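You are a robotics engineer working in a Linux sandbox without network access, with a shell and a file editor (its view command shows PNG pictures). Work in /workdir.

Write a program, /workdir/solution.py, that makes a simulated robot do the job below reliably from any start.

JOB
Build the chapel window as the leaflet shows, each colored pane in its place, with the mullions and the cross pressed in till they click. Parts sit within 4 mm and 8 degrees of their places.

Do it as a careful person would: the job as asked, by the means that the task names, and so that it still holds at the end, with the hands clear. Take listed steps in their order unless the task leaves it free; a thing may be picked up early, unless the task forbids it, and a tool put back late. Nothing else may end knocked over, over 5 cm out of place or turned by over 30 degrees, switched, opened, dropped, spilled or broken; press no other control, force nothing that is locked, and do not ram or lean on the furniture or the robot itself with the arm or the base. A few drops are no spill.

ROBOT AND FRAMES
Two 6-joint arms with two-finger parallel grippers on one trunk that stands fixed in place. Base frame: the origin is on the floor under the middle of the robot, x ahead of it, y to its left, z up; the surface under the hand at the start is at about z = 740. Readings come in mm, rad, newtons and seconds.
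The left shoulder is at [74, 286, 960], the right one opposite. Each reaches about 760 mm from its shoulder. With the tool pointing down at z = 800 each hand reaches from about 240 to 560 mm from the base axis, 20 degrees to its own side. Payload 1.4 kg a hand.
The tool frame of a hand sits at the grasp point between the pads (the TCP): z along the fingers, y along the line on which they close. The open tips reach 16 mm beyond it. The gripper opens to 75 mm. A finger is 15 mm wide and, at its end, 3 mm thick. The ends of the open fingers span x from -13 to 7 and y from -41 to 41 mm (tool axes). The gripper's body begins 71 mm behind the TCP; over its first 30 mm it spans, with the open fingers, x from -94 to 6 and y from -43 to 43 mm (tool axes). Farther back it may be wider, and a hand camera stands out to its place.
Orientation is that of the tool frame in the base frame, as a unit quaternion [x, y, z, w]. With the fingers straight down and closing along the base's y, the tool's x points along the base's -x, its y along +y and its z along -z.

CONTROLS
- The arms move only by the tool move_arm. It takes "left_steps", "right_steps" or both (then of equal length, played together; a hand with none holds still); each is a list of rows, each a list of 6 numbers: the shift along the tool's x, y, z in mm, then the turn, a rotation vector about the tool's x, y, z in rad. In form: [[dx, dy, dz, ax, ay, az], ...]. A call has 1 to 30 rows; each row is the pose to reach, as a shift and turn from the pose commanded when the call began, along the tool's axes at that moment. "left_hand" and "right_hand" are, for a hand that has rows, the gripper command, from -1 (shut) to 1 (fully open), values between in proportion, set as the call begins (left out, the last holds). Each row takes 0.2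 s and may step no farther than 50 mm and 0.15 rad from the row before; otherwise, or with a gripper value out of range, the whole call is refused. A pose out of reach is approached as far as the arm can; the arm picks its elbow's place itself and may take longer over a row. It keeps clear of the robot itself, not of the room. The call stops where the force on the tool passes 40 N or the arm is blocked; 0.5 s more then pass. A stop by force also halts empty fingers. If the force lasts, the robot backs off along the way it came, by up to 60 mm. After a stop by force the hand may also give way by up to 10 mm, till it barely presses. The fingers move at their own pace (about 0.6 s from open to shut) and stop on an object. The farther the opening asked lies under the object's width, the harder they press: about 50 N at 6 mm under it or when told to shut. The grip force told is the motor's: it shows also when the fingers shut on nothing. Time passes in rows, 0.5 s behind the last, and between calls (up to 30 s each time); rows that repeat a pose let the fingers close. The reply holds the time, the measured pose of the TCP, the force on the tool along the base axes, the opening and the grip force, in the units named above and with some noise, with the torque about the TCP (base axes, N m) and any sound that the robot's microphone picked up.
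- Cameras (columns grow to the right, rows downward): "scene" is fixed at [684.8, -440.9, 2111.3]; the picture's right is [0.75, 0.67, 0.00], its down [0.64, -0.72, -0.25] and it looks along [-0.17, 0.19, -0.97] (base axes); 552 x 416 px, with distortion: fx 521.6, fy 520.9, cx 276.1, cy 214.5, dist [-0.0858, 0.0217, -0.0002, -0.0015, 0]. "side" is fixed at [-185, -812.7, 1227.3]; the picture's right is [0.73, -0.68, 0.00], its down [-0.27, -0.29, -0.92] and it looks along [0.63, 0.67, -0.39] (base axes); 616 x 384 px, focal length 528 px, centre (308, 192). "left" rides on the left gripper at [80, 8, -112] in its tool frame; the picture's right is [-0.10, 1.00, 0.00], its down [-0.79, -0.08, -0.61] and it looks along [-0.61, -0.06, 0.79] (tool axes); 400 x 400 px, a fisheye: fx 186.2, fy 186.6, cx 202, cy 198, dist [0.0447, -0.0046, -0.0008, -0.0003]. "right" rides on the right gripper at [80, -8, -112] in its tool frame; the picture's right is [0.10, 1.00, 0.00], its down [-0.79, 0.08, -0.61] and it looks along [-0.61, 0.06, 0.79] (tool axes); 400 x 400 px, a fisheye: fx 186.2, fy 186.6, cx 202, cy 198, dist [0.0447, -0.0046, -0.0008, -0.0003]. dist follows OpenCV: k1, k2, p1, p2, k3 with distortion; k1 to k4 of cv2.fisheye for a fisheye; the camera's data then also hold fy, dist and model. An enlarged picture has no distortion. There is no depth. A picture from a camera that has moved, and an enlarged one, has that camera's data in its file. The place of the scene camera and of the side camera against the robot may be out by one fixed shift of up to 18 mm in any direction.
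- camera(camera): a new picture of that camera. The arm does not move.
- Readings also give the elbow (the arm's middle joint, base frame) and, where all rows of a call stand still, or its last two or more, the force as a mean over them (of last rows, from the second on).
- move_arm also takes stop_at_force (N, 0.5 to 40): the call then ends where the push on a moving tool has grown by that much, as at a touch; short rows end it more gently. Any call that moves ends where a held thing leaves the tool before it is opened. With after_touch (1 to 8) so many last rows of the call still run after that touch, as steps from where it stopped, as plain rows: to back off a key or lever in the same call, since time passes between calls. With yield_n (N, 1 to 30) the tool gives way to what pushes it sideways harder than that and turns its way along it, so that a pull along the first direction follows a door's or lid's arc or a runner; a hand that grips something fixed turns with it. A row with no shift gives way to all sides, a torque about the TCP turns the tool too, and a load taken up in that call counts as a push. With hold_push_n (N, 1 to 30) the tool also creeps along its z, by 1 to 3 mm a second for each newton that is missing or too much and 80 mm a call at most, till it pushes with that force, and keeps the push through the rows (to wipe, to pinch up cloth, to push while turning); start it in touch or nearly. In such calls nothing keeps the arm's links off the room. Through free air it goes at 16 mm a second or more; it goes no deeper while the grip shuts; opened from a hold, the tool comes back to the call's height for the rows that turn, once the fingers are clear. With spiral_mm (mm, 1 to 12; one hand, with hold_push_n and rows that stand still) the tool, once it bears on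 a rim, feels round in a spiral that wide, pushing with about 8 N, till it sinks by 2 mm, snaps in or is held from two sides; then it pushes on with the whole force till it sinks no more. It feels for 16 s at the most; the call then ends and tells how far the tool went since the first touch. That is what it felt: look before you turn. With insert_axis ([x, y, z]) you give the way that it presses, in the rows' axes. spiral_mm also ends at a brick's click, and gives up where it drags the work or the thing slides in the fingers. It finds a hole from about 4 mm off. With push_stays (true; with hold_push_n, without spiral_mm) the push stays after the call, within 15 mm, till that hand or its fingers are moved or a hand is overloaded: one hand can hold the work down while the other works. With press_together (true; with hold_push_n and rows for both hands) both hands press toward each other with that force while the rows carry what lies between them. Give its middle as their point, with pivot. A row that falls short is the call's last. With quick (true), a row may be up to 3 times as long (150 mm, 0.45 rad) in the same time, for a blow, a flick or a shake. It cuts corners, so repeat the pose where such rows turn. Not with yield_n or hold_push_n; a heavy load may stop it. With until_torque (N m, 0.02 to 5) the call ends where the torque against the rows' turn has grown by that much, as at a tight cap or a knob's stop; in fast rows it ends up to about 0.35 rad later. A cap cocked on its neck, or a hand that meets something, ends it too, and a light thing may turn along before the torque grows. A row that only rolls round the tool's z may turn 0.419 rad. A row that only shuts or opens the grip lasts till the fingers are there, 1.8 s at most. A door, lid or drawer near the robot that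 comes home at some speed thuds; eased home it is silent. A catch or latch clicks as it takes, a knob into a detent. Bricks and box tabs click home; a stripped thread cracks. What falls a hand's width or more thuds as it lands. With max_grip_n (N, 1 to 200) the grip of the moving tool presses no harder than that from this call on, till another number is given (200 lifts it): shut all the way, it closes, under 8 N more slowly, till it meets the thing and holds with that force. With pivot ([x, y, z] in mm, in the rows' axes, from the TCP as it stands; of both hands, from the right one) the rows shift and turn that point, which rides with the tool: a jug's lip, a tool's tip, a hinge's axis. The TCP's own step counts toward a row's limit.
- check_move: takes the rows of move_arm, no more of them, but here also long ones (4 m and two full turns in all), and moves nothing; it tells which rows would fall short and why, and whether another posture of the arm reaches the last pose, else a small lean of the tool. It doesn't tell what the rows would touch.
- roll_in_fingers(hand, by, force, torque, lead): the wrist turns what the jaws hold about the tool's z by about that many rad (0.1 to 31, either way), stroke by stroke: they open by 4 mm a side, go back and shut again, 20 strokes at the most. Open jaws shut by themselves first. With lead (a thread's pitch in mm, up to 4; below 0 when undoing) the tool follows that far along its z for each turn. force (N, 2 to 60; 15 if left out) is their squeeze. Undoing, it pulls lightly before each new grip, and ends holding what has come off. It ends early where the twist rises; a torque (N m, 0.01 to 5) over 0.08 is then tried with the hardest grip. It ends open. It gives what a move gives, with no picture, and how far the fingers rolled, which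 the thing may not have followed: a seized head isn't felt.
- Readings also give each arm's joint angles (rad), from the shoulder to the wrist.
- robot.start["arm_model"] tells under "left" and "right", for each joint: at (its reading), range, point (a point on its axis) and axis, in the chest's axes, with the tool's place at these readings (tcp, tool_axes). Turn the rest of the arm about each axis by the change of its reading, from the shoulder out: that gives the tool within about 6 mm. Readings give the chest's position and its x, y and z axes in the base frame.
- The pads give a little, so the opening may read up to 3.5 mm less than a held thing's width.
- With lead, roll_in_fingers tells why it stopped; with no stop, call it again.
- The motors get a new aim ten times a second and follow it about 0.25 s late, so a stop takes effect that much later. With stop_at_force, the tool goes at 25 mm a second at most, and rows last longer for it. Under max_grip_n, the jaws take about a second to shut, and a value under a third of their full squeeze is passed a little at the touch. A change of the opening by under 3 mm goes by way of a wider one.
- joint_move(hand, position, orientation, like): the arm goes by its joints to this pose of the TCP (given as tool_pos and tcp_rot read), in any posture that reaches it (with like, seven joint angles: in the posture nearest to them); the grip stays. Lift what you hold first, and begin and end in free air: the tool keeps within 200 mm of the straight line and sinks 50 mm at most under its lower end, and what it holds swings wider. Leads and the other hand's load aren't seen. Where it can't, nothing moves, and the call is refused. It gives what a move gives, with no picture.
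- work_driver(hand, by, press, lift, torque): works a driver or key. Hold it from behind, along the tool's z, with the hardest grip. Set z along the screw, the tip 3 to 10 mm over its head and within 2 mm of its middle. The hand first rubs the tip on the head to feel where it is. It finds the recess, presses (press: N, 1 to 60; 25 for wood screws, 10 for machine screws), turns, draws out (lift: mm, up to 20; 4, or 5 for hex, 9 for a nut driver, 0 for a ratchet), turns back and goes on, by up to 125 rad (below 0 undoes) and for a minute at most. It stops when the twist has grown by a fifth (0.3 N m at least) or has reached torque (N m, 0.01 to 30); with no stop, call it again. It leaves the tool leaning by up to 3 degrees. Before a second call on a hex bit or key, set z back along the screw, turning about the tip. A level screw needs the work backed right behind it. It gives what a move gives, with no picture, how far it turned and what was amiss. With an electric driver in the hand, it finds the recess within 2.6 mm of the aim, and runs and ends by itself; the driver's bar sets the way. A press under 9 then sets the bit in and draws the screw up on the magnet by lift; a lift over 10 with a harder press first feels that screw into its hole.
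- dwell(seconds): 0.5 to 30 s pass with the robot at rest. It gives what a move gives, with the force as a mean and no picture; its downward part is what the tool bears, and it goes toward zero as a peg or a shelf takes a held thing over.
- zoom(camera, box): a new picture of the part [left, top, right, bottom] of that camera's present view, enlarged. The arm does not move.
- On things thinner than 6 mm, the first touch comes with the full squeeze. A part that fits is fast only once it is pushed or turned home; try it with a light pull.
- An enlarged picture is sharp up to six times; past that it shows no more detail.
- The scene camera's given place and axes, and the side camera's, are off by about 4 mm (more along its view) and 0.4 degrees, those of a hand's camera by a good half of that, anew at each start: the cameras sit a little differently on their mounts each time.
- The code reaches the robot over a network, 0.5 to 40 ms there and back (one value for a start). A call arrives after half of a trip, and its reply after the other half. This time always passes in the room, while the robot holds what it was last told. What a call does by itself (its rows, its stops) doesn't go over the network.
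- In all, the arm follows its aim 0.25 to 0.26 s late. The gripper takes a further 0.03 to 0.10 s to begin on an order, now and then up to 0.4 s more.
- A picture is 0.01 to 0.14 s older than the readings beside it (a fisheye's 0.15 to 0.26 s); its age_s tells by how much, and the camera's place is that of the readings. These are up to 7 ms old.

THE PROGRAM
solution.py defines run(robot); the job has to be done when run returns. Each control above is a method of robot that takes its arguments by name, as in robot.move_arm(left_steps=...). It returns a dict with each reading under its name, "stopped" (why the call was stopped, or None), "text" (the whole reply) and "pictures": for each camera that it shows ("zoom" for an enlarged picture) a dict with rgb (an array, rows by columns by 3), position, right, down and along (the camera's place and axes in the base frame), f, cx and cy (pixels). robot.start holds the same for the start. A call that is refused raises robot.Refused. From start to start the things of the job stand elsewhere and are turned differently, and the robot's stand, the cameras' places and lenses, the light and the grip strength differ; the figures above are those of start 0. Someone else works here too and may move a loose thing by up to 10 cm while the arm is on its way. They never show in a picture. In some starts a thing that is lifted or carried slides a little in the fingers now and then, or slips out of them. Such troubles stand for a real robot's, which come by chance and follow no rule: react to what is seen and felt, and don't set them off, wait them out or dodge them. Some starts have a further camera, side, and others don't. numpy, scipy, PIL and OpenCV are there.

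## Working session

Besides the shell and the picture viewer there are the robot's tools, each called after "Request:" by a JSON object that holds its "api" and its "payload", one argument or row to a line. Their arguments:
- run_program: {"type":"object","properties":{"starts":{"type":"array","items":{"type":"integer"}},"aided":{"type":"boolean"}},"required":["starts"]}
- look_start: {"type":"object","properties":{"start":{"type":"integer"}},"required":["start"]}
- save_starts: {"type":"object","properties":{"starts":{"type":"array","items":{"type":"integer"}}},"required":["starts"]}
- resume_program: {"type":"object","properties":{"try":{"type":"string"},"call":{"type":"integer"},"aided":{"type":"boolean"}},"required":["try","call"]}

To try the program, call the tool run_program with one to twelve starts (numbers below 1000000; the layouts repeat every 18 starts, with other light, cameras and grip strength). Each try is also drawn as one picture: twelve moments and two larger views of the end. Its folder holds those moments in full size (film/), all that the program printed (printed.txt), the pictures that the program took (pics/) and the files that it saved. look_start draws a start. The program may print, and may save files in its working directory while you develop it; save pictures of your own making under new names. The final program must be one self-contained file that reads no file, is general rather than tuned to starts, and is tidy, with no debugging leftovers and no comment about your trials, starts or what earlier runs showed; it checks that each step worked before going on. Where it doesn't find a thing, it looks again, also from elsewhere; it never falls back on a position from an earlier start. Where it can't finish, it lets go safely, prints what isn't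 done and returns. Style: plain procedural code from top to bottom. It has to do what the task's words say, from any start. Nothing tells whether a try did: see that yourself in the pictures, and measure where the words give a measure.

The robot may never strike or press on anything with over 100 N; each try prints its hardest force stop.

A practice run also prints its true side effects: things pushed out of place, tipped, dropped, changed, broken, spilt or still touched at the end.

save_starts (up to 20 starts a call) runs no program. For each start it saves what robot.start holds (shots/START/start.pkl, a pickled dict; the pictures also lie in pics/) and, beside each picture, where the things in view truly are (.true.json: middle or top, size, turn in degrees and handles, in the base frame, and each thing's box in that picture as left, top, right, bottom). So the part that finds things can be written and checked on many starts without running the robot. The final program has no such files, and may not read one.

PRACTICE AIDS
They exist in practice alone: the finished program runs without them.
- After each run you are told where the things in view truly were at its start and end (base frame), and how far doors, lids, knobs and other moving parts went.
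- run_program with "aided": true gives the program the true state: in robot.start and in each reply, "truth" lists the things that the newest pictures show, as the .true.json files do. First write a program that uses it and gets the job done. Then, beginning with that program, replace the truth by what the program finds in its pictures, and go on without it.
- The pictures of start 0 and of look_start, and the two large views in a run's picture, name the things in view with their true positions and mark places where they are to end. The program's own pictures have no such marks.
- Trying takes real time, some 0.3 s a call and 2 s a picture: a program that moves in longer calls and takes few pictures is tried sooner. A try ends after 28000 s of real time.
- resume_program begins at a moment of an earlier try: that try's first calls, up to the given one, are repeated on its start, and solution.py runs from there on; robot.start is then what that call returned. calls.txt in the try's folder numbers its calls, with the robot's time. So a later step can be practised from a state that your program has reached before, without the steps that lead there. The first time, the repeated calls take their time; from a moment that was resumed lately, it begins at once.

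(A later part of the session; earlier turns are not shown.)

```bash
cd /workdir && cat src/p3_vision.py src/p4_move.py
```

```text
# ---------------------------------------------------------------- pictures

TABLE_TINT = np.array([-0.135, -0.085])
PAINTS = {"wood": (67, 16, 0.22, 0.7), "brown": (39, 14, 0.22, 0.9), "gold": (76, 14, 0.7, 9.0),
          "yellow": (82, 14, 0.7, 9.0), "red": (0, 20, 0.7, 9.0), "green": (140, 28, 0.4, 9.0),
          "blue": (-134, 25, 0.45, 9.0), "purple": (-58, 28, 0.35, 9.0), "table": (-148, 35, 0.085, 0.35)}
things = {}
casts = {}
chance = np.random.default_rng(0)


def tints(rgb):
    logs = np.log(rgb.astype(np.float32) + 6)
    return np.stack([logs[..., 0] - logs[..., 1], logs[..., 1] - logs[..., 2]], -1)


def make_view(camera, picture):
    pose = shift(*picture["position"])
    pose[:3, :3] = Rotation.from_matrix(np.array([picture[k] for k in ("right", "down", "along")]).T).as_matrix()
    return {"camera": camera, "pose": pose, "rgb": picture["rgb"].astype(np.float32), "maps": {},
            "focal": np.array([picture["f"], picture.get("fy", picture["f"])]),
            "centre": np.array([picture["cx"], picture["cy"]]),
            "fisheye": picture.get("model") == "fisheye", "dist": picture.get("dist", [0.0] * 5)}


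def project(view, points):
    local = (np.asarray(points) - view["pose"][:3, 3]) @ view["pose"][:3, :3]
    k = view["dist"]
    if view["fisheye"]:
        angle = np.arctan2(length(local[..., :2]), local[..., 2])[..., None]
        flat = unit(local[..., :2]) * angle * np.polyval([k[3], k[2], k[1], k[0], 1], angle ** 2)
    else:
        flat = local[..., :2] / np.maximum(local[..., 2:], 1.0)
        r2 = np.minimum(length(flat) ** 2, 2.0)[..., None]
        skew = np.array([k[3], k[2]])
        flat = flat * (np.polyval([k[4], k[1], k[0], 1], r2) + 2 * (flat @ skew)[..., None]) + r2 * skew
    return flat * view["focal"] + view["centre"] - 0.5


def in_picture(view, pixels, border=4):
    size = np.array(view["rgb"].shape[1::-1])
    inside = ((pixels > border) & (pixels < size - 1 - border)).all(-1)
    return inside & (length(pixels - size / 2) < 0.53 * size[0] - border) if view["fisheye"] else inside


def sample(image, pixels):
    """The image's values at an array of pixels, rows by columns by 2."""
    return cv2.remap(image, pixels.astype(np.float32), None, cv2.INTER_LINEAR, borderMode=cv2.BORDER_REPLICATE)


def learn_cast(view):
    """Take the camera's colour cast from the pale blue table."""
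    x, y = np.mgrid[230:620:6, -400:450:6].reshape(2, -1)
    pixels = project(view, np.stack([x, y, 0 * x + TABLE], -1))
    colours = sample(view["rgb"], pixels[None])[0][in_picture(view, pixels)]
    tint = tints(colours)
    pale = tint[(length(tint) < 0.33) & (colours.mean(-1) > 95)]
    casts[view["camera"]] = np.percentile(pale, 30, 0) - TABLE_TINT if len(pale) > 100 else np.zeros(2)


def ramp(values, low, high):
    return np.clip((values - low) / (high - low), 0, 1)


def paint_map(view, paint):
    """How well each pixel matches a paint, from 0 to 1."""
    maps = view["maps"]
    if not maps:
        smooth = cv2.GaussianBlur(view["rgb"], (0, 0), 0.7)
        tint = tints(smooth) - casts[view["camera"]] * ramp(smooth[..., 1:], 256, 225)
        tint[..., 0] = np.where((smooth[..., 0] > 246) & (tint[..., 1] > 0.15),
                                np.maximum(tint[..., 0], 0.45 * tint[..., 1]), tint[..., 0])
        maps.update(hue=np.arctan2(tint[..., 1], tint[..., 0]) / DEG, depth=length(tint),
                    light=np.log(view["rgb"].mean(-1) + 6))
    if paint not in maps:
        if paint == "white":
            shaded = 0.14 * ramp(maps["light"], 5.35, 5.1)
            match = (ramp(maps["depth"] - shaded, 0.18, 0.11) * ramp(maps["light"], 4.0, 4.4)
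                     * (1 - paint_map(view, "table")))
        elif paint == "tinted":
            match = np.max([paint_map(view, one) for one in PANE_PAINTS], 0)
        elif paint == "black":
            match = ramp(maps["depth"], 0.26, 0.16) * ramp(maps["light"], 4.7, 4.3)
        else:
            hue, width, low, high = PAINTS[paint]
            match = (ramp(abs((maps["hue"] - hue + 180) % 360 - 180), 1.3 * width, 0.7 * width)
                     * ramp(maps["depth"], 0.7 * low, 1.15 * low) * ramp(maps["depth"], 1.2 * high, 0.85 * high))
        maps[paint] = match.astype(np.float32)
    return maps[paint]


# ---------------------------------------------------------------- fitting shapes to pictures

def first_hits(origin, ends, among=None):
    """For rays from a point: where each first meets a known thing (1 at its end), and the paint there."""
    nearest, paints = np.full(len(ends), np.inf), np.full(len(ends), "", "U8")
    rays = unit(ends - origin)
    for thing in things.values() if among is None else among:
        back = inverse(thing["pose"])
        start = apply(back, [origin])[0]
        for part in SHAPES[thing["shape"]]["solids"]:
            middle = (part["points"].min(0) + part["points"].max(0)) / 2
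            towards = thing["pose"][:3, :3] @ (middle - start)
            near = np.flatnonzero(length(np.cross(rays, towards)) < length(part["points"] - middle).max())
            slope = (apply(back, ends[near]) - start) @ part["planes"][:, :3].T + 1e-12
            crossing = -(part["planes"][:, :3] @ start + part["planes"][:, 3]) / slope
            enter = np.where(slope < 0, crossing, -np.inf).max(1)
            hit = (enter < np.where(slope > 0, crossing, np.inf).min(1)) & (enter > 0) & (enter < nearest[near])
            nearest[near[hit]], paints[near[hit]] = enter[hit], part["paint"]
    return nearest, paints


def pick_rows(table, rows):
    return {key: column[rows] for key, column in table.items()}


def visible_edges(view, names, most=500):
    """Points on those edges of the named things that the view should show."""
    eye, tables = view["pose"][:3, 3], []
    for name in names:
        edges, pose = dict(SHAPES[things[name]["shape"]]["edges"]), things[name]["pose"]
        edges["at"] = apply(pose, edges["at"])
        edges.update({key: edges[key] @ pose[:3, :3].T for key in ("along", "first", "second")})
        tables.append(edges)
    edges = {key: np.concatenate([table[key] for table in tables]) for key in tables[0]}
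    ray = unit(edges["at"] - eye)
    first, second = ((ray * edges[key]).sum(-1) < 0 for key in ("first", "second"))
    sharp = (edges["first"] * edges["second"]).sum(-1) < 0.75
    wanted = np.choose(edges["kind"], [(first != second) | (first & sharp), first, first & ~second])
    edges["crease"] = (edges["kind"] == OUTLINE) & first & second
    outward = unit(np.cross(edges["along"], ray))
    lean = edges["second"] + edges["first"] * np.where(first & second, -1, 1)[:, None]
    edges["outward"] = outward * np.sign((outward * lean).sum(-1))[:, None]
    pixels = project(view, edges["at"])
    tangent = project(view, edges["at"] + edges["along"] * 0.1) - pixels
    across = project(view, edges["at"] + edges["outward"] * 0.1) - pixels
    normal = unit(tangent[:, ::-1] * [1, -1])
    edges["normal"] = normal * np.sign((normal * across).sum(-1))[:, None]
    edges["scale"] = abs((normal * across).sum(-1)) * 10 + 1e-6
    wanted &= in_picture(view, pixels) & (edges["from_end"] * length(tangent) * 10 > 1.2)
    rows = np.flatnonzero(wanted)
    cells = np.c_[pixels[rows] // 3, (edges["normal"][rows] * 1.2).round(), edges["crease"][rows]]
    rows = rows[np.sort(np.unique(cells, axis=0, return_index=True)[1])]
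    edges = pick_rows(edges, rows[::1 + len(rows) // (2 * most)])
    aside = edges["outward"] * (2.5 / edges["scale"])[:, None]
    slack = np.where(edges["kind"] == OUTLINE, 0.4, 5.0) / length(edges["at"] - eye)
    free = first_hits(eye, edges["at"])[0] > 1 - slack
    for side in (-1, 1):
        reach, paints = first_hits(eye, edges["at"] + side * aside)
        free &= (reach > 1 - slack - 3 * length(aside) / length(edges["at"] - eye)) | (paints == edges["paint"]) & (side < 0)
    edges["crease"] |= (edges["kind"] == OUTLINE) & (paints == edges["paint"])
    edges["channel"] = np.where(edges["kind"] == OUTLINE, edges["paint"], "light")
    rows = np.flatnonzero(free)
    return pick_rows(edges, rows[::1 + len(rows) // most])


def correction(twist, centre):
    return shift(*centre) @ from_step(twist) @ shift(*-centre)


def pixel_slopes(view, points, centre):
    """How the pixels of points move when the points shift, and turn about a centre."""
    pixels = project(view, points)
    moves = [np.broadcast_to(axis, points.shape) for axis in np.eye(3)]
    moves += [np.cross(axis, points - centre) for axis in np.eye(3)]
    sizes = [0.1] * 3 + [0.001] * 3
    return pixels, np.stack([(project(view, points + m * s) - pixels) / s for m, s in zip(moves, sizes)], -1)


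def outline_slope(view, channel, blur):
    """The gradient of a paint's map, scaled to about 1 at a clean outline."""
    if (channel, blur) not in view["maps"]:
        paint_map(view, "table")
        smooth = cv2.GaussianBlur(paint_map(view, channel), (0, 0), blur)
        slope = np.dstack(np.gradient(smooth)[::-1]) * 2.5 * blur
        view["maps"][channel, blur] = (slope / np.maximum(1, length(slope))[..., None]).astype(np.float32)
    return view["maps"][channel, blur]


def rough_fit(view, edges, centre, spread):
    """Search widely for the move, in units of the spread, that lays outlines on their paints."""
    rows = np.flatnonzero(~edges["crease"])
    edges = pick_rows(edges, rows[::1 + len(rows) // 250])
    if len(rows) < 10:
        return np.zeros(spread.shape[1])
    pixels, slopes = pixel_slopes(view, edges["at"], centre)
    slopes = slopes @ spread
    stiffness, axes = np.linalg.eigh(np.einsum("nia,nib->ab", slopes, slopes) / len(pixels))
    tries = chance.normal(size=(3000, len(axes))) * 1.3
    tries[0] = 0
    for blur in (5.0, 3.5, 2.5, 1.8, 1.3):
        moved = pixels + (tries @ slopes.reshape(-1, len(axes)).T).reshape(len(tries), -1, 2)
        score = -0.008 * (tries ** 2).sum(1)
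        for channel in np.unique(edges["channel"]):
            mine = edges["channel"] == channel
            slope = sample(outline_slope(view, channel, blur), moved[:, mine])
            score -= np.einsum("kni,ni->k", slope, edges["normal"][mine]) / len(pixels)
        best = tries[np.argsort(-score)[:25]]
        jitter = np.minimum(0.6, 0.4 * blur / np.sqrt(abs(stiffness) + 1e-9))
        tries = np.vstack([best, best.repeat(32, 0) + (chance.normal(size=(800, len(axes))) * jitter) @ axes.T])
    return best[0]


def edge_offsets(view, edges, pixels, reach):
    """Along each normal: how far off the likeliest edge lies, and how clear it is (0 to 1)."""
    steps = np.arange(-reach - 2, reach + 2.1, 0.5)
    line = pixels[:, None] + steps[:, None] * edges["normal"][:, None]
    beside = (edges["normal"][:, ::-1] * [1, -1])[:, None]
    colour = sum(sample(view["rgb"], line + k * beside) for k in (-1, 0, 1)) / 3
    change = colour[:, 5:-3] - colour[:, 3:-5]
    inner, outer = np.log(colour[:, 1:-7] + 10), np.log(colour[:, 7:-1] + 10)
    match = np.zeros(line.shape[:2], np.float32)
    for paint in np.unique(edges["paint"]):
        match[edges["paint"] == paint] = sample(paint_map(view, paint), line[edges["paint"] == paint])
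    gate = np.where(edges["crease"][:, None], np.minimum(match[:, :-8], match[:, 8:]),
                    (0.15 + 0.85 * match[:, :-8]) * (1 - 0.6 * match[:, 8:]))
    gate = np.where(edges["kind"][:, None] == OUTLINE, gate, (change.sum(-1) < 0) * match[:, :-8] ** 0.3)
    size = length(change)
    clarity = ramp(length(outer - inner), 0.06, 0.35) * gate
    peak = (size[:, 1:-1] >= size[:, :-2]) & (size[:, 1:-1] > size[:, 2:])
    merit = peak * (clarity * np.sqrt(size) * np.exp(-(steps[4:-4] / reach) ** 2))[:, 1:-1]
    rows, k = np.arange(len(pixels)), merit.argmax(1) + 1
    before, here, after = size[rows, k - 1], size[rows, k], size[rows, k + 1]
    offsets = steps[k + 4] + 0.25 * np.clip((after - before) / (2 * here - before - after + 1e-6), -1, 1)
    return offsets, clarity[rows, k] * (merit.max(1) > 0)


def move_things(names, move):
    for name in names:
        things[name]["pose"] = move @ things[name]["pose"]


def fit(names, views, centre, spread, search=True):
    """Find the rigid move that lays the named things on the pictures.

    The columns of spread are the moves (shift, turn about centre) to be expected. Gives the move,
    the share of the outline that was found again, and the spread that is left.
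    """
    amount, move, found, information = np.zeros(spread.shape[1]), np.eye(4), 0.0, np.eye(spread.shape[1])
    if search:
        amount = rough_fit(views[0], visible_edges(views[0], names), centre, spread)
    for count, reaches in enumerate([(4, 3, 2)] + [(6, 4, 3)] * (len(views) > 1) + [(2, 2)]):
        move = correction(spread @ amount, centre)
        move_things(names, move)
        seen = [(view, visible_edges(view, names)) for view in (views if count else views[:1])]
        move_things(names, inverse(move))
        seen = [(view, edges, apply(inverse(move), edges["at"])) for view, edges in seen if len(edges["at"]) > 5]
        if not seen:
            return np.eye(4), 0.0, spread
        for reach in reaches:
            rows = []
            for view, edges, points in seen:
                twist = spread @ amount
                pixels, slopes = pixel_slopes(view, apply(correction(twist, centre), points), centre + twist[:3])
                offsets, clarity = edge_offsets(view, edges, pixels, reach)
                noise = np.hypot(0.3, 0.15 * edges["scale"])
                weight = clarity * np.where(edges["crease"], 0.3, 1) * min(1, 60 / len(points))
                rows.append((np.einsum("ni,nia->na", edges["normal"], slopes) @ spread, offsets, noise, weight,
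                             clarity, edges["crease"]))
            slopes, offsets, noise, weight, clarity, crease = map(np.concatenate, zip(*rows))
            change = np.zeros(len(amount))
            for loose in (2 * reach, reach, 2, 2):
                trust = weight / noise ** 2 / (1 + ((offsets - slopes @ change) / (loose * noise)) ** 2) ** 2
                information = np.eye(len(amount)) + (slopes.T * trust) @ slopes
                change = np.linalg.solve(information, (slopes.T * trust) @ offsets - amount)
            amount = amount + change
            close = abs(offsets - slopes @ change) < 0.4 + 2 * noise
            found = (close & (clarity > 0.3) & ~crease).sum() / max(12, (~crease).sum())
    return correction(spread @ amount, centre), found, spread @ np.linalg.cholesky(np.linalg.inv(information))


# ---------------------------------------------------------------- searching the table

def footprint(members, cell):
    """Probe points for a group of things at the origin: on its top, and on a ring round it."""
    points = np.vstack([apply(m["pose"], SHAPES[m["shape"]]["points"]) for m in members])
    half = int(abs(points[:, :2]).max() / cell) + 6
    x, y = np.mgrid[-half:half + 1, -half:half + 1].reshape(2, -1) * cell
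    reach, paints = first_hits(np.array([0, 0, 1e6]), np.stack([x, y, 0 * x], -1), members)
    heights = np.where(np.isfinite(reach), (1 - reach) * 1e6, 0)
    inside = np.isfinite(reach).reshape(2 * half + 1, -1)
    away = cv2.distanceTransform((~inside).astype(np.uint8), cv2.DIST_L2, 3).ravel()
    layers = {}
    for paint in set(paints) & {"white", *PAINTS}:
        levels = np.where(paints == paint, (heights / (4 * cell)).round(), -1)
        share = (paints == paint).sum() ** 0.5 / sum((paints == p).sum() ** 0.5 for p in set(paints) - {""})
        for level in np.unique(levels[levels >= 0]):
            chosen = levels == level
            layers[paint, heights[chosen].mean()] = (np.c_[x, y][chosen], share / (paints == paint).sum())
    ring = (away > 1.3) & (away < 4.3)
    main = SHAPES[members[0]["shape"]]["solids"][0]["paint"]
    layers[main, 0.4 * min(points[:, 2].max(), 24) + 0.01] = (np.c_[x, y][ring], -1 / ring.sum())
    return layers, int(half * 1.42)


def likely_places(view, members, area, yaws, count, cell=3.0):
    """The places on the table, within an area, where the picture looks most like the group."""
    layers, half = footprint(members, cell)
    x, y = np.meshgrid(np.arange(area[0], area[1], cell), np.arange(area[2], area[3], cell), indexing="ij")
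    wide_x, wide_y = np.meshgrid(area[0] + np.arange(-half, len(x) + half) * cell,
                                 area[2] + np.arange(-half, x.shape[1] + half) * cell, indexing="ij")
    flats = {}
    for paint, height in layers:
        pixels = project(view, np.stack([wide_x, wide_y, 0 * wide_x + TABLE + height], -1))
        flats[paint, height] = np.where(in_picture(view, pixels, 0), sample(paint_map(view, paint), pixels), 0.3)
    best, best_yaw = np.full(x.shape, -1.0), np.zeros(x.shape)
    for yaw in yaws:
        score = 0
        for key, (probes, weight) in layers.items():
            kernel = np.zeros((2 * half + 1,) * 2, np.float32)
            np.add.at(kernel, tuple((probes @ turn(Z, yaw)[:2, :2].T / cell).round().astype(int).T + half), weight)
            score += cv2.matchTemplate(flats[key].astype(np.float32), kernel, cv2.TM_CCORR)
        best_yaw, best = np.where(score > best, yaw, best_yaw), np.maximum(score, best)
    places = []
    for _ in range(count):
        k = np.unravel_index(best.argmax(), best.shape)
        places.append((best[k], on_table(x[k], y[k], best_yaw[k])))
        best[np.hypot(x - x[k], y - y[k]) < 0.5 * half * cell] = -1
    return places


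# ---------------------------------------------------------------- moving the arms

LAG = np.array([7.0, 27.5, 18.5, 22.0, 16.3, 12.7]) / 1000
SAG = np.array([0.0, -4.0, -3.0, 0.0, 0.0, 0.0]) / 1000
PLAY = np.array([4.5, 1.6, 0.0, 0.0, 3.0, 2.3]) / 1000
STIFFNESS = np.array([80, 80, 80, 10, 10, 10]) * 1000.0
TIPS = (0, 0, 10)
JOINT_CHOICES = np.array(list(itertools.product((0, 1), repeat=6)))
arms = {}
belief = SimpleNamespace(slots={}, cover=np.zeros((0, 0)), latched=0)


class Trouble(Exception):
    """A step did not work out."""


def read_joints(reply, hand):
    """The joint angles as read, sharpened by the finer reading of the tool's place."""
    joints = np.delete(reply[hand + "_joint angles"], 2)
    place = tool_at(hand, joints)[:3, 3]
    slopes = jacobian(hand, joints, place)[:3]
    return joints + slopes.T @ np.linalg.solve(slopes @ slopes.T + 125 ** 2 * np.eye(3), reply[hand + "_tool_pos"] - place)


def make_arm(robot, hand):
    joints = read_joints(robot.start, hand)
    camera = make_view(hand, robot.start["pictures"][hand])["pose"]
    return SimpleNamespace(robot=robot, hand=hand, aim=joints, adrift=True, link=joints, offset=np.zeros(6),
                           lag=LAG.copy(), sag=SAG.copy(), mount=inverse(tool_at(hand, joints)) @ camera,
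                           held=None, grip=None)


def follow_arm(arm):
    """Put the model of the hand, and what it holds, where the arm truly is."""
    arm.joints = arm.link + arm.offset
    arm.tool = tool_at(arm.hand, arm.joints)
    for part, side in (("palm", 0), ("finger+", 1), ("finger-", -1)):
        things[f"{arm.hand} {part}"] = {"shape": part, "pose": arm.tool @ shift(y=side * arm.opening / 2),
                                        "base": arm.hand}
    if arm.held:
        things[arm.held]["pose"] = arm.tool @ arm.grip


def note(reply):
    for hand, arm in arms.items():
        arm.read = read_joints(reply, hand)
        arm.link = np.clip(arm.link, arm.read - PLAY, arm.read + PLAY)
        arm.opening, arm.force = reply[hand + "_opening"], np.array(reply[hand + "_ft_force"])
        follow_arm(arm)
    sounds = str(reply.get("heard", ""))
    belief.latched += sounds.count("snap") - sounds.count("pop")
    return reply


def effort(hand, path):
    """How many rows of move_arm each leg of a path of joint angles takes."""
    poses = tool_at(hand, path)
    steps = step_between(poses[:-1], poses[1:])
    return np.maximum(length(steps[:, :3]) / 40, length(steps[:, 3:]) / 0.09)


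def send(arm, aims, **options):
    """Command one set of joint angles after another."""
    aims = np.vstack([arm.aim, np.clip(aims, LOWEST, HIGHEST)])
    aims = np.vstack([np.linspace(a, b, int(rows) + 2)[1:] for a, b, rows in zip(aims, aims[1:], effort(arm.hand, aims))])
    for first in range(0, len(aims), 30):
        rows = step_between(tool_at(arm.hand, arm.aim), tool_at(arm.hand, aims[first:first + 30]))
        reply = note(arm.robot.move_arm(**{arm.hand + "_steps": rows.tolist()}, **options))
        arm.aim = aims[first:first + 30][-1]
        if reply["stopped"] or any("out of reach" in key for key in reply):
            arm.aim, arm.adrift = arm.read, True
            raise Trouble(f"the {arm.hand} arm stopped: {reply['stopped'] or 'out of reach'}")


def resync(arm):
    """After a stop the commanded pose is unknown: set it anew, in free air."""
    if arm.adrift:
        pose = tool_at(arm.hand, arm.read)
        note(arm.robot.joint_move(hand=arm.hand, position=pose[:3, 3].tolist(),
                                  orientation=Rotation.from_matrix(pose[:3, :3]).as_quat().tolist(),
                                  like=np.insert(arm.read, 2, 0).tolist()))
        arm.aim, arm.adrift = joints_for(arm.hand, pose), False


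def bearing(arm, push=0.0):
    """What the soft joints must be told beyond their angles, to bear what is held and to push down."""
    point = things[arm.held]["pose"][:3, 3] if arm.held else apply(arm.tool, [TIPS])[0]
    lift = (WEIGHTS.get(things[arm.held]["shape"], 0.0) if arm.held else 0.0) - push
    return arm.sag + jacobian(arm.hand, arm.joints, point)[2] * lift / STIFFNESS


def drive(arm, path, push=0.0, learn=False, **options):
    """Go along true joint angles, leading each joint by the friction that holds it back."""
    if np.isnan(path).any():
        raise Trouble(f"the {arm.hand} arm does not reach")
    place, way, aims = arm.link, np.zeros(6), []
    for goal in np.array(path) - arm.offset:
        moves = abs(goal - place) > 0.0005
        way, place = np.where(moves, np.sign(goal - place), way), np.where(moves, goal, place)
        aims.append(np.where(way, place + way * (arm.lag + PLAY), arm.read))
    first_way = np.sign(aims[0] - arm.read)
    rest = np.where(way, place + way * PLAY, arm.read)
    take_up = arm.read + 0.8 * first_way * arm.lag
    send(arm, np.array([take_up, *aims, aims[-1], aims[-1], rest]) + bearing(arm, push), **options)
    if learn:
        short = np.clip(rest - arm.read, -0.008, 0.008) * abs(way)
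        arm.lag = np.clip(arm.lag + 0.25 * short * way, 0.6 * LAG, 1.6 * LAG)
        arm.sag = arm.sag + 0.25 * short


def eased(hand, corners, pace=1.0):
    """Joint angles along a path with corners, starting and ending gently."""
    fine = np.vstack([np.linspace(a, b, 8, endpoint=False) for a, b in zip(corners, corners[1:])] + [corners[-1]])
    done = np.r_[0, np.cumsum(effort(hand, fine) + 1e-9)]
    parts = np.linspace(0, np.pi, int(1.6 * done[-1] / pace) + 5)[1:]
    return np.stack([np.interp(done[-1] * (1 - np.cos(parts)) / 2, done, column) for column in fine.T], -1)


def slide(arm, goal, pace=0.4):
    """Take the tool to a pose in a straight line."""
    step = step_between(arm.tool, goal)
    corners = joints_for(arm.hand, np.array([arm.tool @ from_step(step * part) for part in np.linspace(0, 1, 7)]))
    if np.isnan(corners).any():
        raise Trouble(f"the {arm.hand} arm does not reach")
    drive(arm, eased(arm.hand, corners, pace))


def settle(arm, goal, tip, within, turn_within=0.012, learn=True):
    """Nudge a few joints at a time till a point of the tool (tip, in its frame) is where the goal puts it."""
    scale = 1 / np.array([within, within, max(within, 2.0), *[turn_within] * 3])
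    for _ in range(8):
        here, there = apply(arm.tool, [tip])[0], apply(goal, [tip])[0]
        miss = np.r_[there - here, Rotation.from_matrix(goal[:3, :3] @ arm.tool[:3, :3].T).as_rotvec()] * scale
        if max(length(miss[:3]), length(miss[3:])) < 1:
            return
        slopes = (jacobian(arm.hand, arm.joints, here) * scale[:, None]) * JOINT_CHOICES[1:, None]
        nudges = np.linalg.pinv(slopes) @ miss
        left = length(miss - np.einsum("kij,kj->ki", slopes, nudges)) ** 2 + (slopes ** 2).sum((1, 2)) * 0.0012 ** 2
        drive(arm, arm.joints + np.linspace(0, 1, 4)[1:, None] * nudges[left.argmin()], learn=learn)


def finger_order(arm, opening):
    return {} if opening is None else {arm.hand + "_hand": float(np.clip(opening / 37.5 - 1, -1, 1))}


def set_fingers(arm, opening):
    send(arm, [arm.aim] * 4, **finger_order(arm, opening))
```

```bash
cd /workdir && cat src/p5_plan.py src/p6_look.py
```

```text
# ---------------------------------------------------------------- planning

PARKED = np.array([-1.25, 0.0, 1.3, 1.2, 1.57, 0.0])
FINGER_BALLS = [(x, side * thick, z, radius, side)
                for z, inner, count, thick, radius in [(14.5, -7.5, 3, 1.5, 1.5), (8, -12, 4, 2, 2.5), (2, -16, 4, 2.5, 3.5),
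                                                       (-5, -21, 5, 3, 4.5), (-13, -25, 5, 4, 6), (-23, -31, 4, 6, 9),
                                                       (-35, -38, 4, 9, 13), (-52, -52, 3, 13, 18)]
                for x in np.linspace(inner, 6 - thick, count) for side in (1, -1)]
BODY_BALLS = [(x, y, -94, 32, 0) for x in (-72, -44, -16) for y in (-28, 0, 28)] + [
    (-44, 0, -130, 42, 0), (-44, 0, -166, 45, 0), (80, 0, -112, 30, 0), (50, 0, -125, 22, 0), (20, 0, -135, 22, 0)]
BALLS = np.array(FINGER_BALLS + BODY_BALLS)


def kind_of(name):
    return things[name]["shape"].split()[-1]


def gaps(centres, radii, ignore):
    """How far balls are from the table and the known things, up to 40 mm."""
    radii = np.broadcast_to(radii, centres.shape[:-1])
    room = np.minimum(centres[..., 2] - TABLE - radii, 40)
    for name, thing in things.items():
        if name not in ignore and thing["base"] not in ignore:
            form = SHAPES[thing["shape"]]
            corners = apply(thing["pose"], form["points"])
            near = np.maximum(corners.min(0) - centres, centres - corners.max(0)).max(-1) - radii < room
            local = apply(inverse(thing["pose"]), centres[near])
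            for part in form["solids"]:
                outside = (local @ part["planes"][:, :3].T + part["planes"][:, 3]).max(-1, initial=-1e3)
                room[near] = np.minimum(room[near], outside - radii[near])
    return room


def clearance(hand, joints, opening, load=np.zeros((0, 3)), ignore=()):
    """The room round hand, forearm and load (points in the tool's frame) for each set of joint angles."""
    frames = links(hand, joints)
    on_tool = np.vstack([BALLS[:, :3] + BALLS[:, 4:] * [0, opening / 2, 0], load])
    forearm = [(x, 0, 60) for x in (65, 125, 185, 245)]
    centres = np.concatenate([apply(frames[-1], on_tool), apply(frames[2], forearm)], -2)
    return gaps(centres, np.r_[BALLS[:, 3], np.zeros(len(load)), [45] * 4], [*SIDE, *ignore]).min(-1)


def load_of(arm):
    if not arm.held:
        return np.zeros((0, 3))
    points = SHAPES[things[arm.held]["shape"]]["edges"]["at"]
    return apply(arm.grip, points[::1 + len(points) // 70])


def route(arm, goal):
    """Corners of a path of joint angles that keeps clear, and rather high."""
    start, best, least = arm.joints, None, np.inf
    ends = clearance(arm.hand, np.array([start, goal]), arm.opening, load_of(arm))
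    for scatter in (0.0, 0.1, 0.2, 0.35, 0.5, 0.5, 0.7, 0.7):
        parts = np.sort(chance.beta(0.6, 0.6, (40, 2, 1)), 1)
        vias = start + (goal - start) * parts + chance.normal(size=(40, 2, 6)) * scatter
        rises = chance.uniform(0, 150, (40, 1)) * (np.arange(40) > 0)[:, None]
        vias = joints_for(arm.hand, shift(z=rises) @ tool_at(arm.hand, vias))
        for via in vias[leeway(vias).min(1) > 0][:20]:
            corners = np.array([start, *via, goal])
            rows = effort(arm.hand, corners)
            if rows.sum() > least:
                continue
            path = np.vstack([np.linspace(a, b, int(2 * n) + 3) for a, b, n in zip(corners, corners[1:], rows)])
            tools = tool_at(arm.hand, path)
            way = np.r_[0, np.cumsum(length(np.diff(tools[:, :3, 3], axis=0)))]
            wanted = np.minimum(22, np.minimum(ends[0] - 2 + 0.15 * way, ends[1] - 2 + 0.15 * (way[-1] - way)))
            room = clearance(arm.hand, path, arm.opening, load_of(arm))
            lowest = apply(tools, np.vstack([[0, 0, 16], load_of(arm)]))[..., 2].min(1)
            cost = rows.sum() * (1 + ramp(lowest, 915, 800).mean() + ramp(room, 40, 15).mean())
            if (room > wanted).all() and cost < least:
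                best, least = corners, cost
        if best is not None:
            return best
    raise Trouble(f"there is no free way for the {arm.hand} arm")


def travel(arm, goal, opening=None):
    """Go to joint angles through free air, with the other arm out of the way."""
    other = arms[OTHER[arm.hand]]
    if goal is not PARKED and abs(other.joints - PARKED).max() > 0.2:
        travel(other, PARKED)
    resync(arm)
    drive(arm, eased(arm.hand, route(arm, goal)), **finger_order(arm, opening))
    doubt(arm.hand, [0.003] * 6)


def viewpoint(arm, point, distance, swing=0.0):
    """Joint angles from which the hand's camera sees a point past the fingers, and their cost."""
    ahead = np.arctan2(point[1] - 300 * SIDE[arm.hand], point[0] - 60)
    yaw, tilt, far = (np.mgrid[-60:61:20, -20:51:10, 0:121:40].reshape(3, -1).T * [DEG, DEG, 1]).T
    poses = (shift(*point) @ turn(Z, ahead + yaw) @ turn(Y, -tilt) @ DOWN @ turn(Y, -16 * DEG)
             @ shift(z=-distance - far) @ turn(Y, 16 * DEG) @ shift(*-arm.mount[:3, 3]))
    joints = joints_for(arm.hand, poses)
    cost = abs(yaw - swing) + abs(tilt - 15 * DEG) + far / 80 + 3 * ramp(leeway(joints), 0.3, 0.05)
    rows = np.flatnonzero(leeway(joints) > 0.05)
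    cost[leeway(joints) <= 0.05] = np.inf
    cost[rows[clearance(arm.hand, joints[rows], arm.opening) < 30]] = np.inf
    return joints[cost.argmin()], cost.min()


# For each kind of part, the ways to hold it: the turn of the closing line from the part's y, the
# width, how low the finger tips go, where they stop if the part lies, the pad's height, and a cost.
GRIPS = {"light": [(0, 38, 7.5, 8, 10, 0.0)],
         "mullion": [(90, 16, 119, 9, 30, 0.0), (0, 18, 119, 8, 30, 0.15), (90, 16, 139, 0, 10, 1.0)],
         "pane": [(90, 56, 20, 2.5, 20, 0.0), (0, 5, 20, 0, 20, 0.3)],
         "gable": [(90, 28, 58, 8, 12, 0.0), (0, 30, 35, 0, 25, 1.2)],
         "cross": [(0, 10, 38, 0, 28, 0.0), (90, 38, 39, 5, 12, 0.1)]}
HALF_TURNS = turn(Z, np.array([0, np.pi]))
SYMMETRIES = {"light": turn(Z, np.arange(0, 360, 20) * DEG), "mullion": HALF_TURNS, "gable": HALF_TURNS,
              "cross": HALF_TURNS,
              "pane": np.concatenate([HALF_TURNS, HALF_TURNS @ shift(z=PANE_HEIGHT) @ turn(X, np.pi)])}


def grasps_for(yaw, width, floor, far_side, pad, cost):
    """Tool poses in the part's frame for one way to hold it, with their costs."""
    tilt = np.arange(-130, 131, 8) * DEG + 2 * DEG
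    upright = np.clip(pad / 2 * np.tan(np.clip(tilt - 20 * DEG, -1, 1)), -8, 8)
    lying = np.sign(tilt) * (far_side - 1 - 6.7 * abs(np.cos(tilt)))
    wanted = np.r_[abs(tilt) < 100 * DEG, (abs(tilt) > 40 * DEG) & (far_side > 0)]
    tilt, across, extra = np.tile(tilt, 2)[wanted], np.r_[upright, lying][wanted], np.repeat([0, 0.8], len(tilt))[wanted]
    poses = (turn(Z, yaw * DEG) @ shift(across, 0, floor + 6.7 * abs(np.sin(tilt))) @ turn(Y, -tilt) @ DOWN
             @ shift(0.7, 0, -15.6))
    return poses, cost + extra + abs(tilt - 22 * DEG) + 3 * ramp(tilt, 0, -40 * DEG)


def working_costs(arm, tools, opening, rise):
    """How awkward it is to work at tool poses and straight above them; infinite where it can't be done."""
    joints = joints_for(arm.hand, shift(z=np.array([0, 0.3, 1])[:, None, None] * rise) @ tools)
    room = leeway(joints - arm.offset).min(0)
    costs = np.where(room > 0.05, 1.5 * ramp(room, 0.35, 0.05) ** 2, np.inf)
    costs[room > 0.05] += np.where(clearance(arm.hand, joints[:, room > 0.05], opening).min(0) > 0.2, 0, np.inf)
    return costs


def height_of(name, pose):
    return np.ptp(apply(pose, SHAPES[things[name]["shape"]]["points"])[:, 2])


def plan_move(name, start, place):
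    """The best arm and grasp that take a part from a pose to a place, if any will do."""
    best, turns = SimpleNamespace(cost=np.inf), SYMMETRIES[kind_of(name)][:, None]
    at_rest, end = things[name]["pose"], place_pose(place, place.release)
    for arm, grip in itertools.product(arms.values(), GRIPS[kind_of(name)]):
        grasps, costs = grasps_for(*grip)
        things[name]["pose"] = start
        taking = working_costs(arm, start @ turns @ grasps, min(75, grip[1] + 14), 55)
        things[name]["pose"] = end
        leaving = working_costs(arm, end @ turns @ grasps, grip[1] + 10, 55) if np.isfinite(taking).any() else taking
        costs = costs + taking.min(0) + leaving.min(0)
        k = costs.argmin()
        if costs[k] < best.cost:
            first, second = turns[taking[:, k].argmin(), 0], turns[leaving[:, k].argmin(), 0]
            best = SimpleNamespace(cost=costs[k], name=name, arm=arm, width=grip[1], grasp=first @ grasps[k],
                                   place=place, twist=second @ inverse(first))
    things[name]["pose"] = at_rest
    return best


def place_pose(place, rise=0.0):
    return shift(z=rise) @ (things[place.on]["pose"] if place.on else np.eye(4)) @ place.pose


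# ---------------------------------------------------------------- keeping track of things and arms

TABLE_AREA = (200, 760, -600, 700)


def doubt(key, spread):
    """Grow the uncertainty of an arm's joint offsets or of a thing's pose."""
    if key not in belief.slots:
        belief.slots[key] = len(belief.cover) + np.arange(6)
        belief.cover = np.pad(belief.cover, (0, 6))
    rows = belief.slots[key]
    belief.cover[rows, rows] += np.square(spread)


def group(base):
    """A thing and all that stands on it."""
    return [name for name, thing in things.items() if thing["base"] == base]


def picture(arm):
    view = make_view(arm.hand, arm.robot.camera(camera=arm.hand)["pictures"][arm.hand])
    view["pose"] = arm.tool @ arm.mount
    return view


def close_up(arm, view, points):
    """An enlarged picture of the part of a hand's view that holds the points."""
    pixels = project(view, points)
    half = np.clip(np.ptp(pixels, axis=0).max() / 2 + 8, 34, 110)
    middle = np.clip((pixels.min(0) + pixels.max(0)) / 2, half + 20, 380 - half)
    box = np.r_[middle - half, middle + half].tolist()
    zoom = make_view(arm.hand, arm.robot.zoom(camera=arm.hand, box=box)["pictures"]["zoom"])
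    zoom["pose"] = view["pose"]
    return zoom


def sight(arm, base, views, turns=(0.0,), enough=0.5):
    """Fit a group to a hand's pictures, and share the correction between the things and the arms."""
    names, before, centre = group(base), things[base]["pose"], things[base]["pose"][:3, 3]
    doubt(arm.hand, [0.001] * 6)
    slopes = np.zeros((6, len(belief.cover)))
    slopes[:, belief.slots[base]] = np.eye(6)
    slopes[:, belief.slots[arm.hand]] = -jacobian(arm.hand, arm.joints, centre)
    expected = slopes @ belief.cover @ slopes.T + np.diag([0.5] * 3 + [0.001] * 3) ** 2
    fits = []
    for angle in turns:
        flip = before @ turn(Z, angle) @ inverse(before)
        move_things(names, flip)
        fits.append((*fit(names, views, centre, np.linalg.cholesky(expected)), flip))
        move_things(names, inverse(flip))
    move, found, left, flip = max(fits, key=lambda result: result[1])
    if found < enough:
        return False
    move_things(names, flip)
    seen_from = inverse(move @ things[base]["pose"]) @ arm.tool
    gain = belief.cover @ slopes.T @ inverse(expected)
    change = gain @ step_between(shift(*centre), move @ shift(*centre))
    belief.cover += gain @ (left @ left.T - expected) @ gain.T
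    for key, rows in belief.slots.items():
        if key in arms:
            arms[key].offset = arms[key].offset + change[rows]
        elif group(key):
            move_things(group(key), correction(change[rows], things[key]["pose"][:3, 3]))
    exact = joints_for(arm.hand, things[base]["pose"] @ seen_from) - arm.link
    arm.offset = exact if abs(exact - arm.offset).max() < 0.03 else arm.offset
    follow_arm(arm)
    for view in views:
        view["pose"] = arm.tool @ arm.mount
    return True


def refit(name, views, frame, spreads, enough=0.4):
    """Fit one part alone, free to shift and turn in a frame; a wider spread has to fit clearly better."""
    axes, best, most = np.kron(np.eye(2), frame[:3, :3]), None, enough - 0.04
    for spread in spreads:
        move, found, _ = fit([name], views, frame[:3, 3], axes * spread)
        if found > most + 0.04:
            best, most = move, found
        if most > 0.95:
            break
    if best is not None:
        move_things([name], best)
    return best is not None


def find_mount(arm, view):
    """Correct the camera's place on the hand by where it sees the fingers."""
    names = [arm.hand + " finger+", arm.hand + " finger-"]
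    move, found, _ = fit(names, [view], arm.tool[:3, 3], np.eye(6)[:, :3] * 2.5)
    if found > 0.5:
        arm.mount = inverse(move @ arm.tool) @ arm.tool @ arm.mount


# ---------------------------------------------------------------- finding the things

def rider(shape_name, pose):
    return {"shape": shape_name, "pose": pose}


KIT = {
    "plinth": {},
    "pane rack": {f"pane {k + 1}": rider("tinted pane", shift(x, y, RACK_FLOOR)) for k, (x, y) in enumerate(PANE_SLOTS)},
    "mullion rack": {f"mullion {k + 1}": rider("mullion", shift(x, y, RACK_FLOOR)) for k, (x, y) in enumerate(RACK_SOCKETS)},
    "gable": {},
    "holder": {"cross": rider("cross", shift(z=RACK_FLOOR))},
    "light 1": {},
    "light 2": {},
}
LOOK_ALIKE_TURNS = {"plinth": (0, np.pi), "holder": (0, np.pi / 2)}


def places_for(base, view, count):
    """Where a picture may show a thing with what stands on it, leaving out places that are taken."""
    back = inverse(things[base]["pose"])
    members = [rider(things[name]["shape"], back @ things[name]["pose"]) for name in group(base)]
    yaws = [0.0] if kind_of(base) == "light" else np.arange(0, 180, 15 if base == "holder" else 5) * DEG
    places = [pose for _, pose in likely_places(view, members, TABLE_AREA, yaws, count + 4)]
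    return [pose for pose in places if gaps(apply(pose, [(0, 0, 12)]), 0, [base, *SIDE])[0] > 5][:count]


def set_down(base, pose):
    move_things(group(base), pose @ inverse(things[base]["pose"]))


def scene_view(robot):
    return make_view("scene", robot.camera(camera="scene")["pictures"]["scene"])


def look_over(point, distance=290, swing=0.0):
    """Take a picture of a point with the hand that gets there best."""
    free = [arm for arm in arms.values() if not arm.held]
    arm = min(free, key=lambda arm: viewpoint(arm, point, distance, swing)[1] + abs(point[1] - 300 * SIDE[arm.hand]) / 300)
    joints, cost = viewpoint(arm, point, distance, swing)
    if not np.isfinite(cost):
        raise Trouble("no hand gets a view of the place")
    travel(arm, joints)
    return arm, picture(arm)


def confirm(base):
    """Check from near by that a thing is about where it is believed to be."""
    doubt(base, [10, 10, 0, 0, 0, 0 if kind_of(base) == "light" else 0.06 + 0.15 * (base == "holder")])
    for swing in (0.0, 0.7):
        arm, view = look_over(things[base]["pose"][:3, 3] + [0, 0, 30], swing=swing)
        if sight(arm, base, [view], LOOK_ALIKE_TURNS.get(base, (0,))):
            return arm, view
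    return None


def find_stands(view):
    """The leaflet's stand, and one that turns its back on the robot, rise behind the kit."""
    for name, facing in (("leaflet stand", -90), ("other stand", 90)):
        taken = [thing["pose"][:3, 3] for thing in things.values() if thing["shape"] == "stand"]
        yaws, fits = (facing + np.arange(-24, 25, 4)) * DEG, []
        for _, pose in likely_places(view, [rider("stand", np.eye(4))], (560, 950, -600, 700), yaws, 4, cell=8.0):
            if all(length(pose[:3, 3] - other) > 300 for other in taken):
                things[name] = {"shape": "stand", "pose": pose, "base": name}
                move, found, _ = fit([name], [view], pose[:3, 3], np.eye(6)[:, [0, 1, 5]] * [25, 25, 0.06])
                fits.append((found, move @ pose))
        if fits:
            things[name]["pose"] = max(fits, key=lambda result: result[0])[1]


def name_panes(view):
    """Tell by its paint which pane stands in each slot of the rack."""
    paints = [paint for row in PANE_ROWS for paint in row]
    names = list(KIT["pane rack"])
    probes = [(x, 0, z) for x in range(-22, 23, 4) for z in (28, 33, 38)]
    pixels = np.array([project(view, apply(things[name]["pose"], probes)) for name in names])
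    match = np.array([sample(paint_map(view, paint), pixels).mean(1) for paint in paints])
    for k, slot in zip(*linear_sum_assignment(-match)):
        things[names[slot]]["shape"] = paints[k] + " pane"
    return match[linear_sum_assignment(-match)]


def survey(robot):
    """Find the kit: roughly from above, with the arms parked, and then from near by."""
    for hand in SIDE:
        arms[hand] = make_arm(robot, hand)
        doubt(hand, [0.02, 0.02, 0.02, 0.04, 0.04, 0.04])
    things["shelf"] = {"shape": "shelf", "pose": np.eye(4), "base": "shelf"}
    note(robot.start)
    for arm in arms.values():
        view = make_view(arm.hand, robot.start["pictures"][arm.hand])
        learn_cast(view)
        find_mount(arm, view)
        travel(arm, PARKED)
    view = scene_view(robot)
    learn_cast(view)
    find_stands(view)
    for base, riders in KIT.items():
        things[base] = {"shape": base.rstrip(" 12"), "pose": np.eye(4), "base": base}
        things.update({name: dict(part, base=base) for name, part in riders.items()})
        doubt(base, [0] * 6)
        set_down(base, places_for(base, view, 1)[0])
    for base in KIT:
        seen = confirm(base)
        say(base, seen is not None)
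        if base == "pane rack":
            say(name_panes(seen[1]))
```

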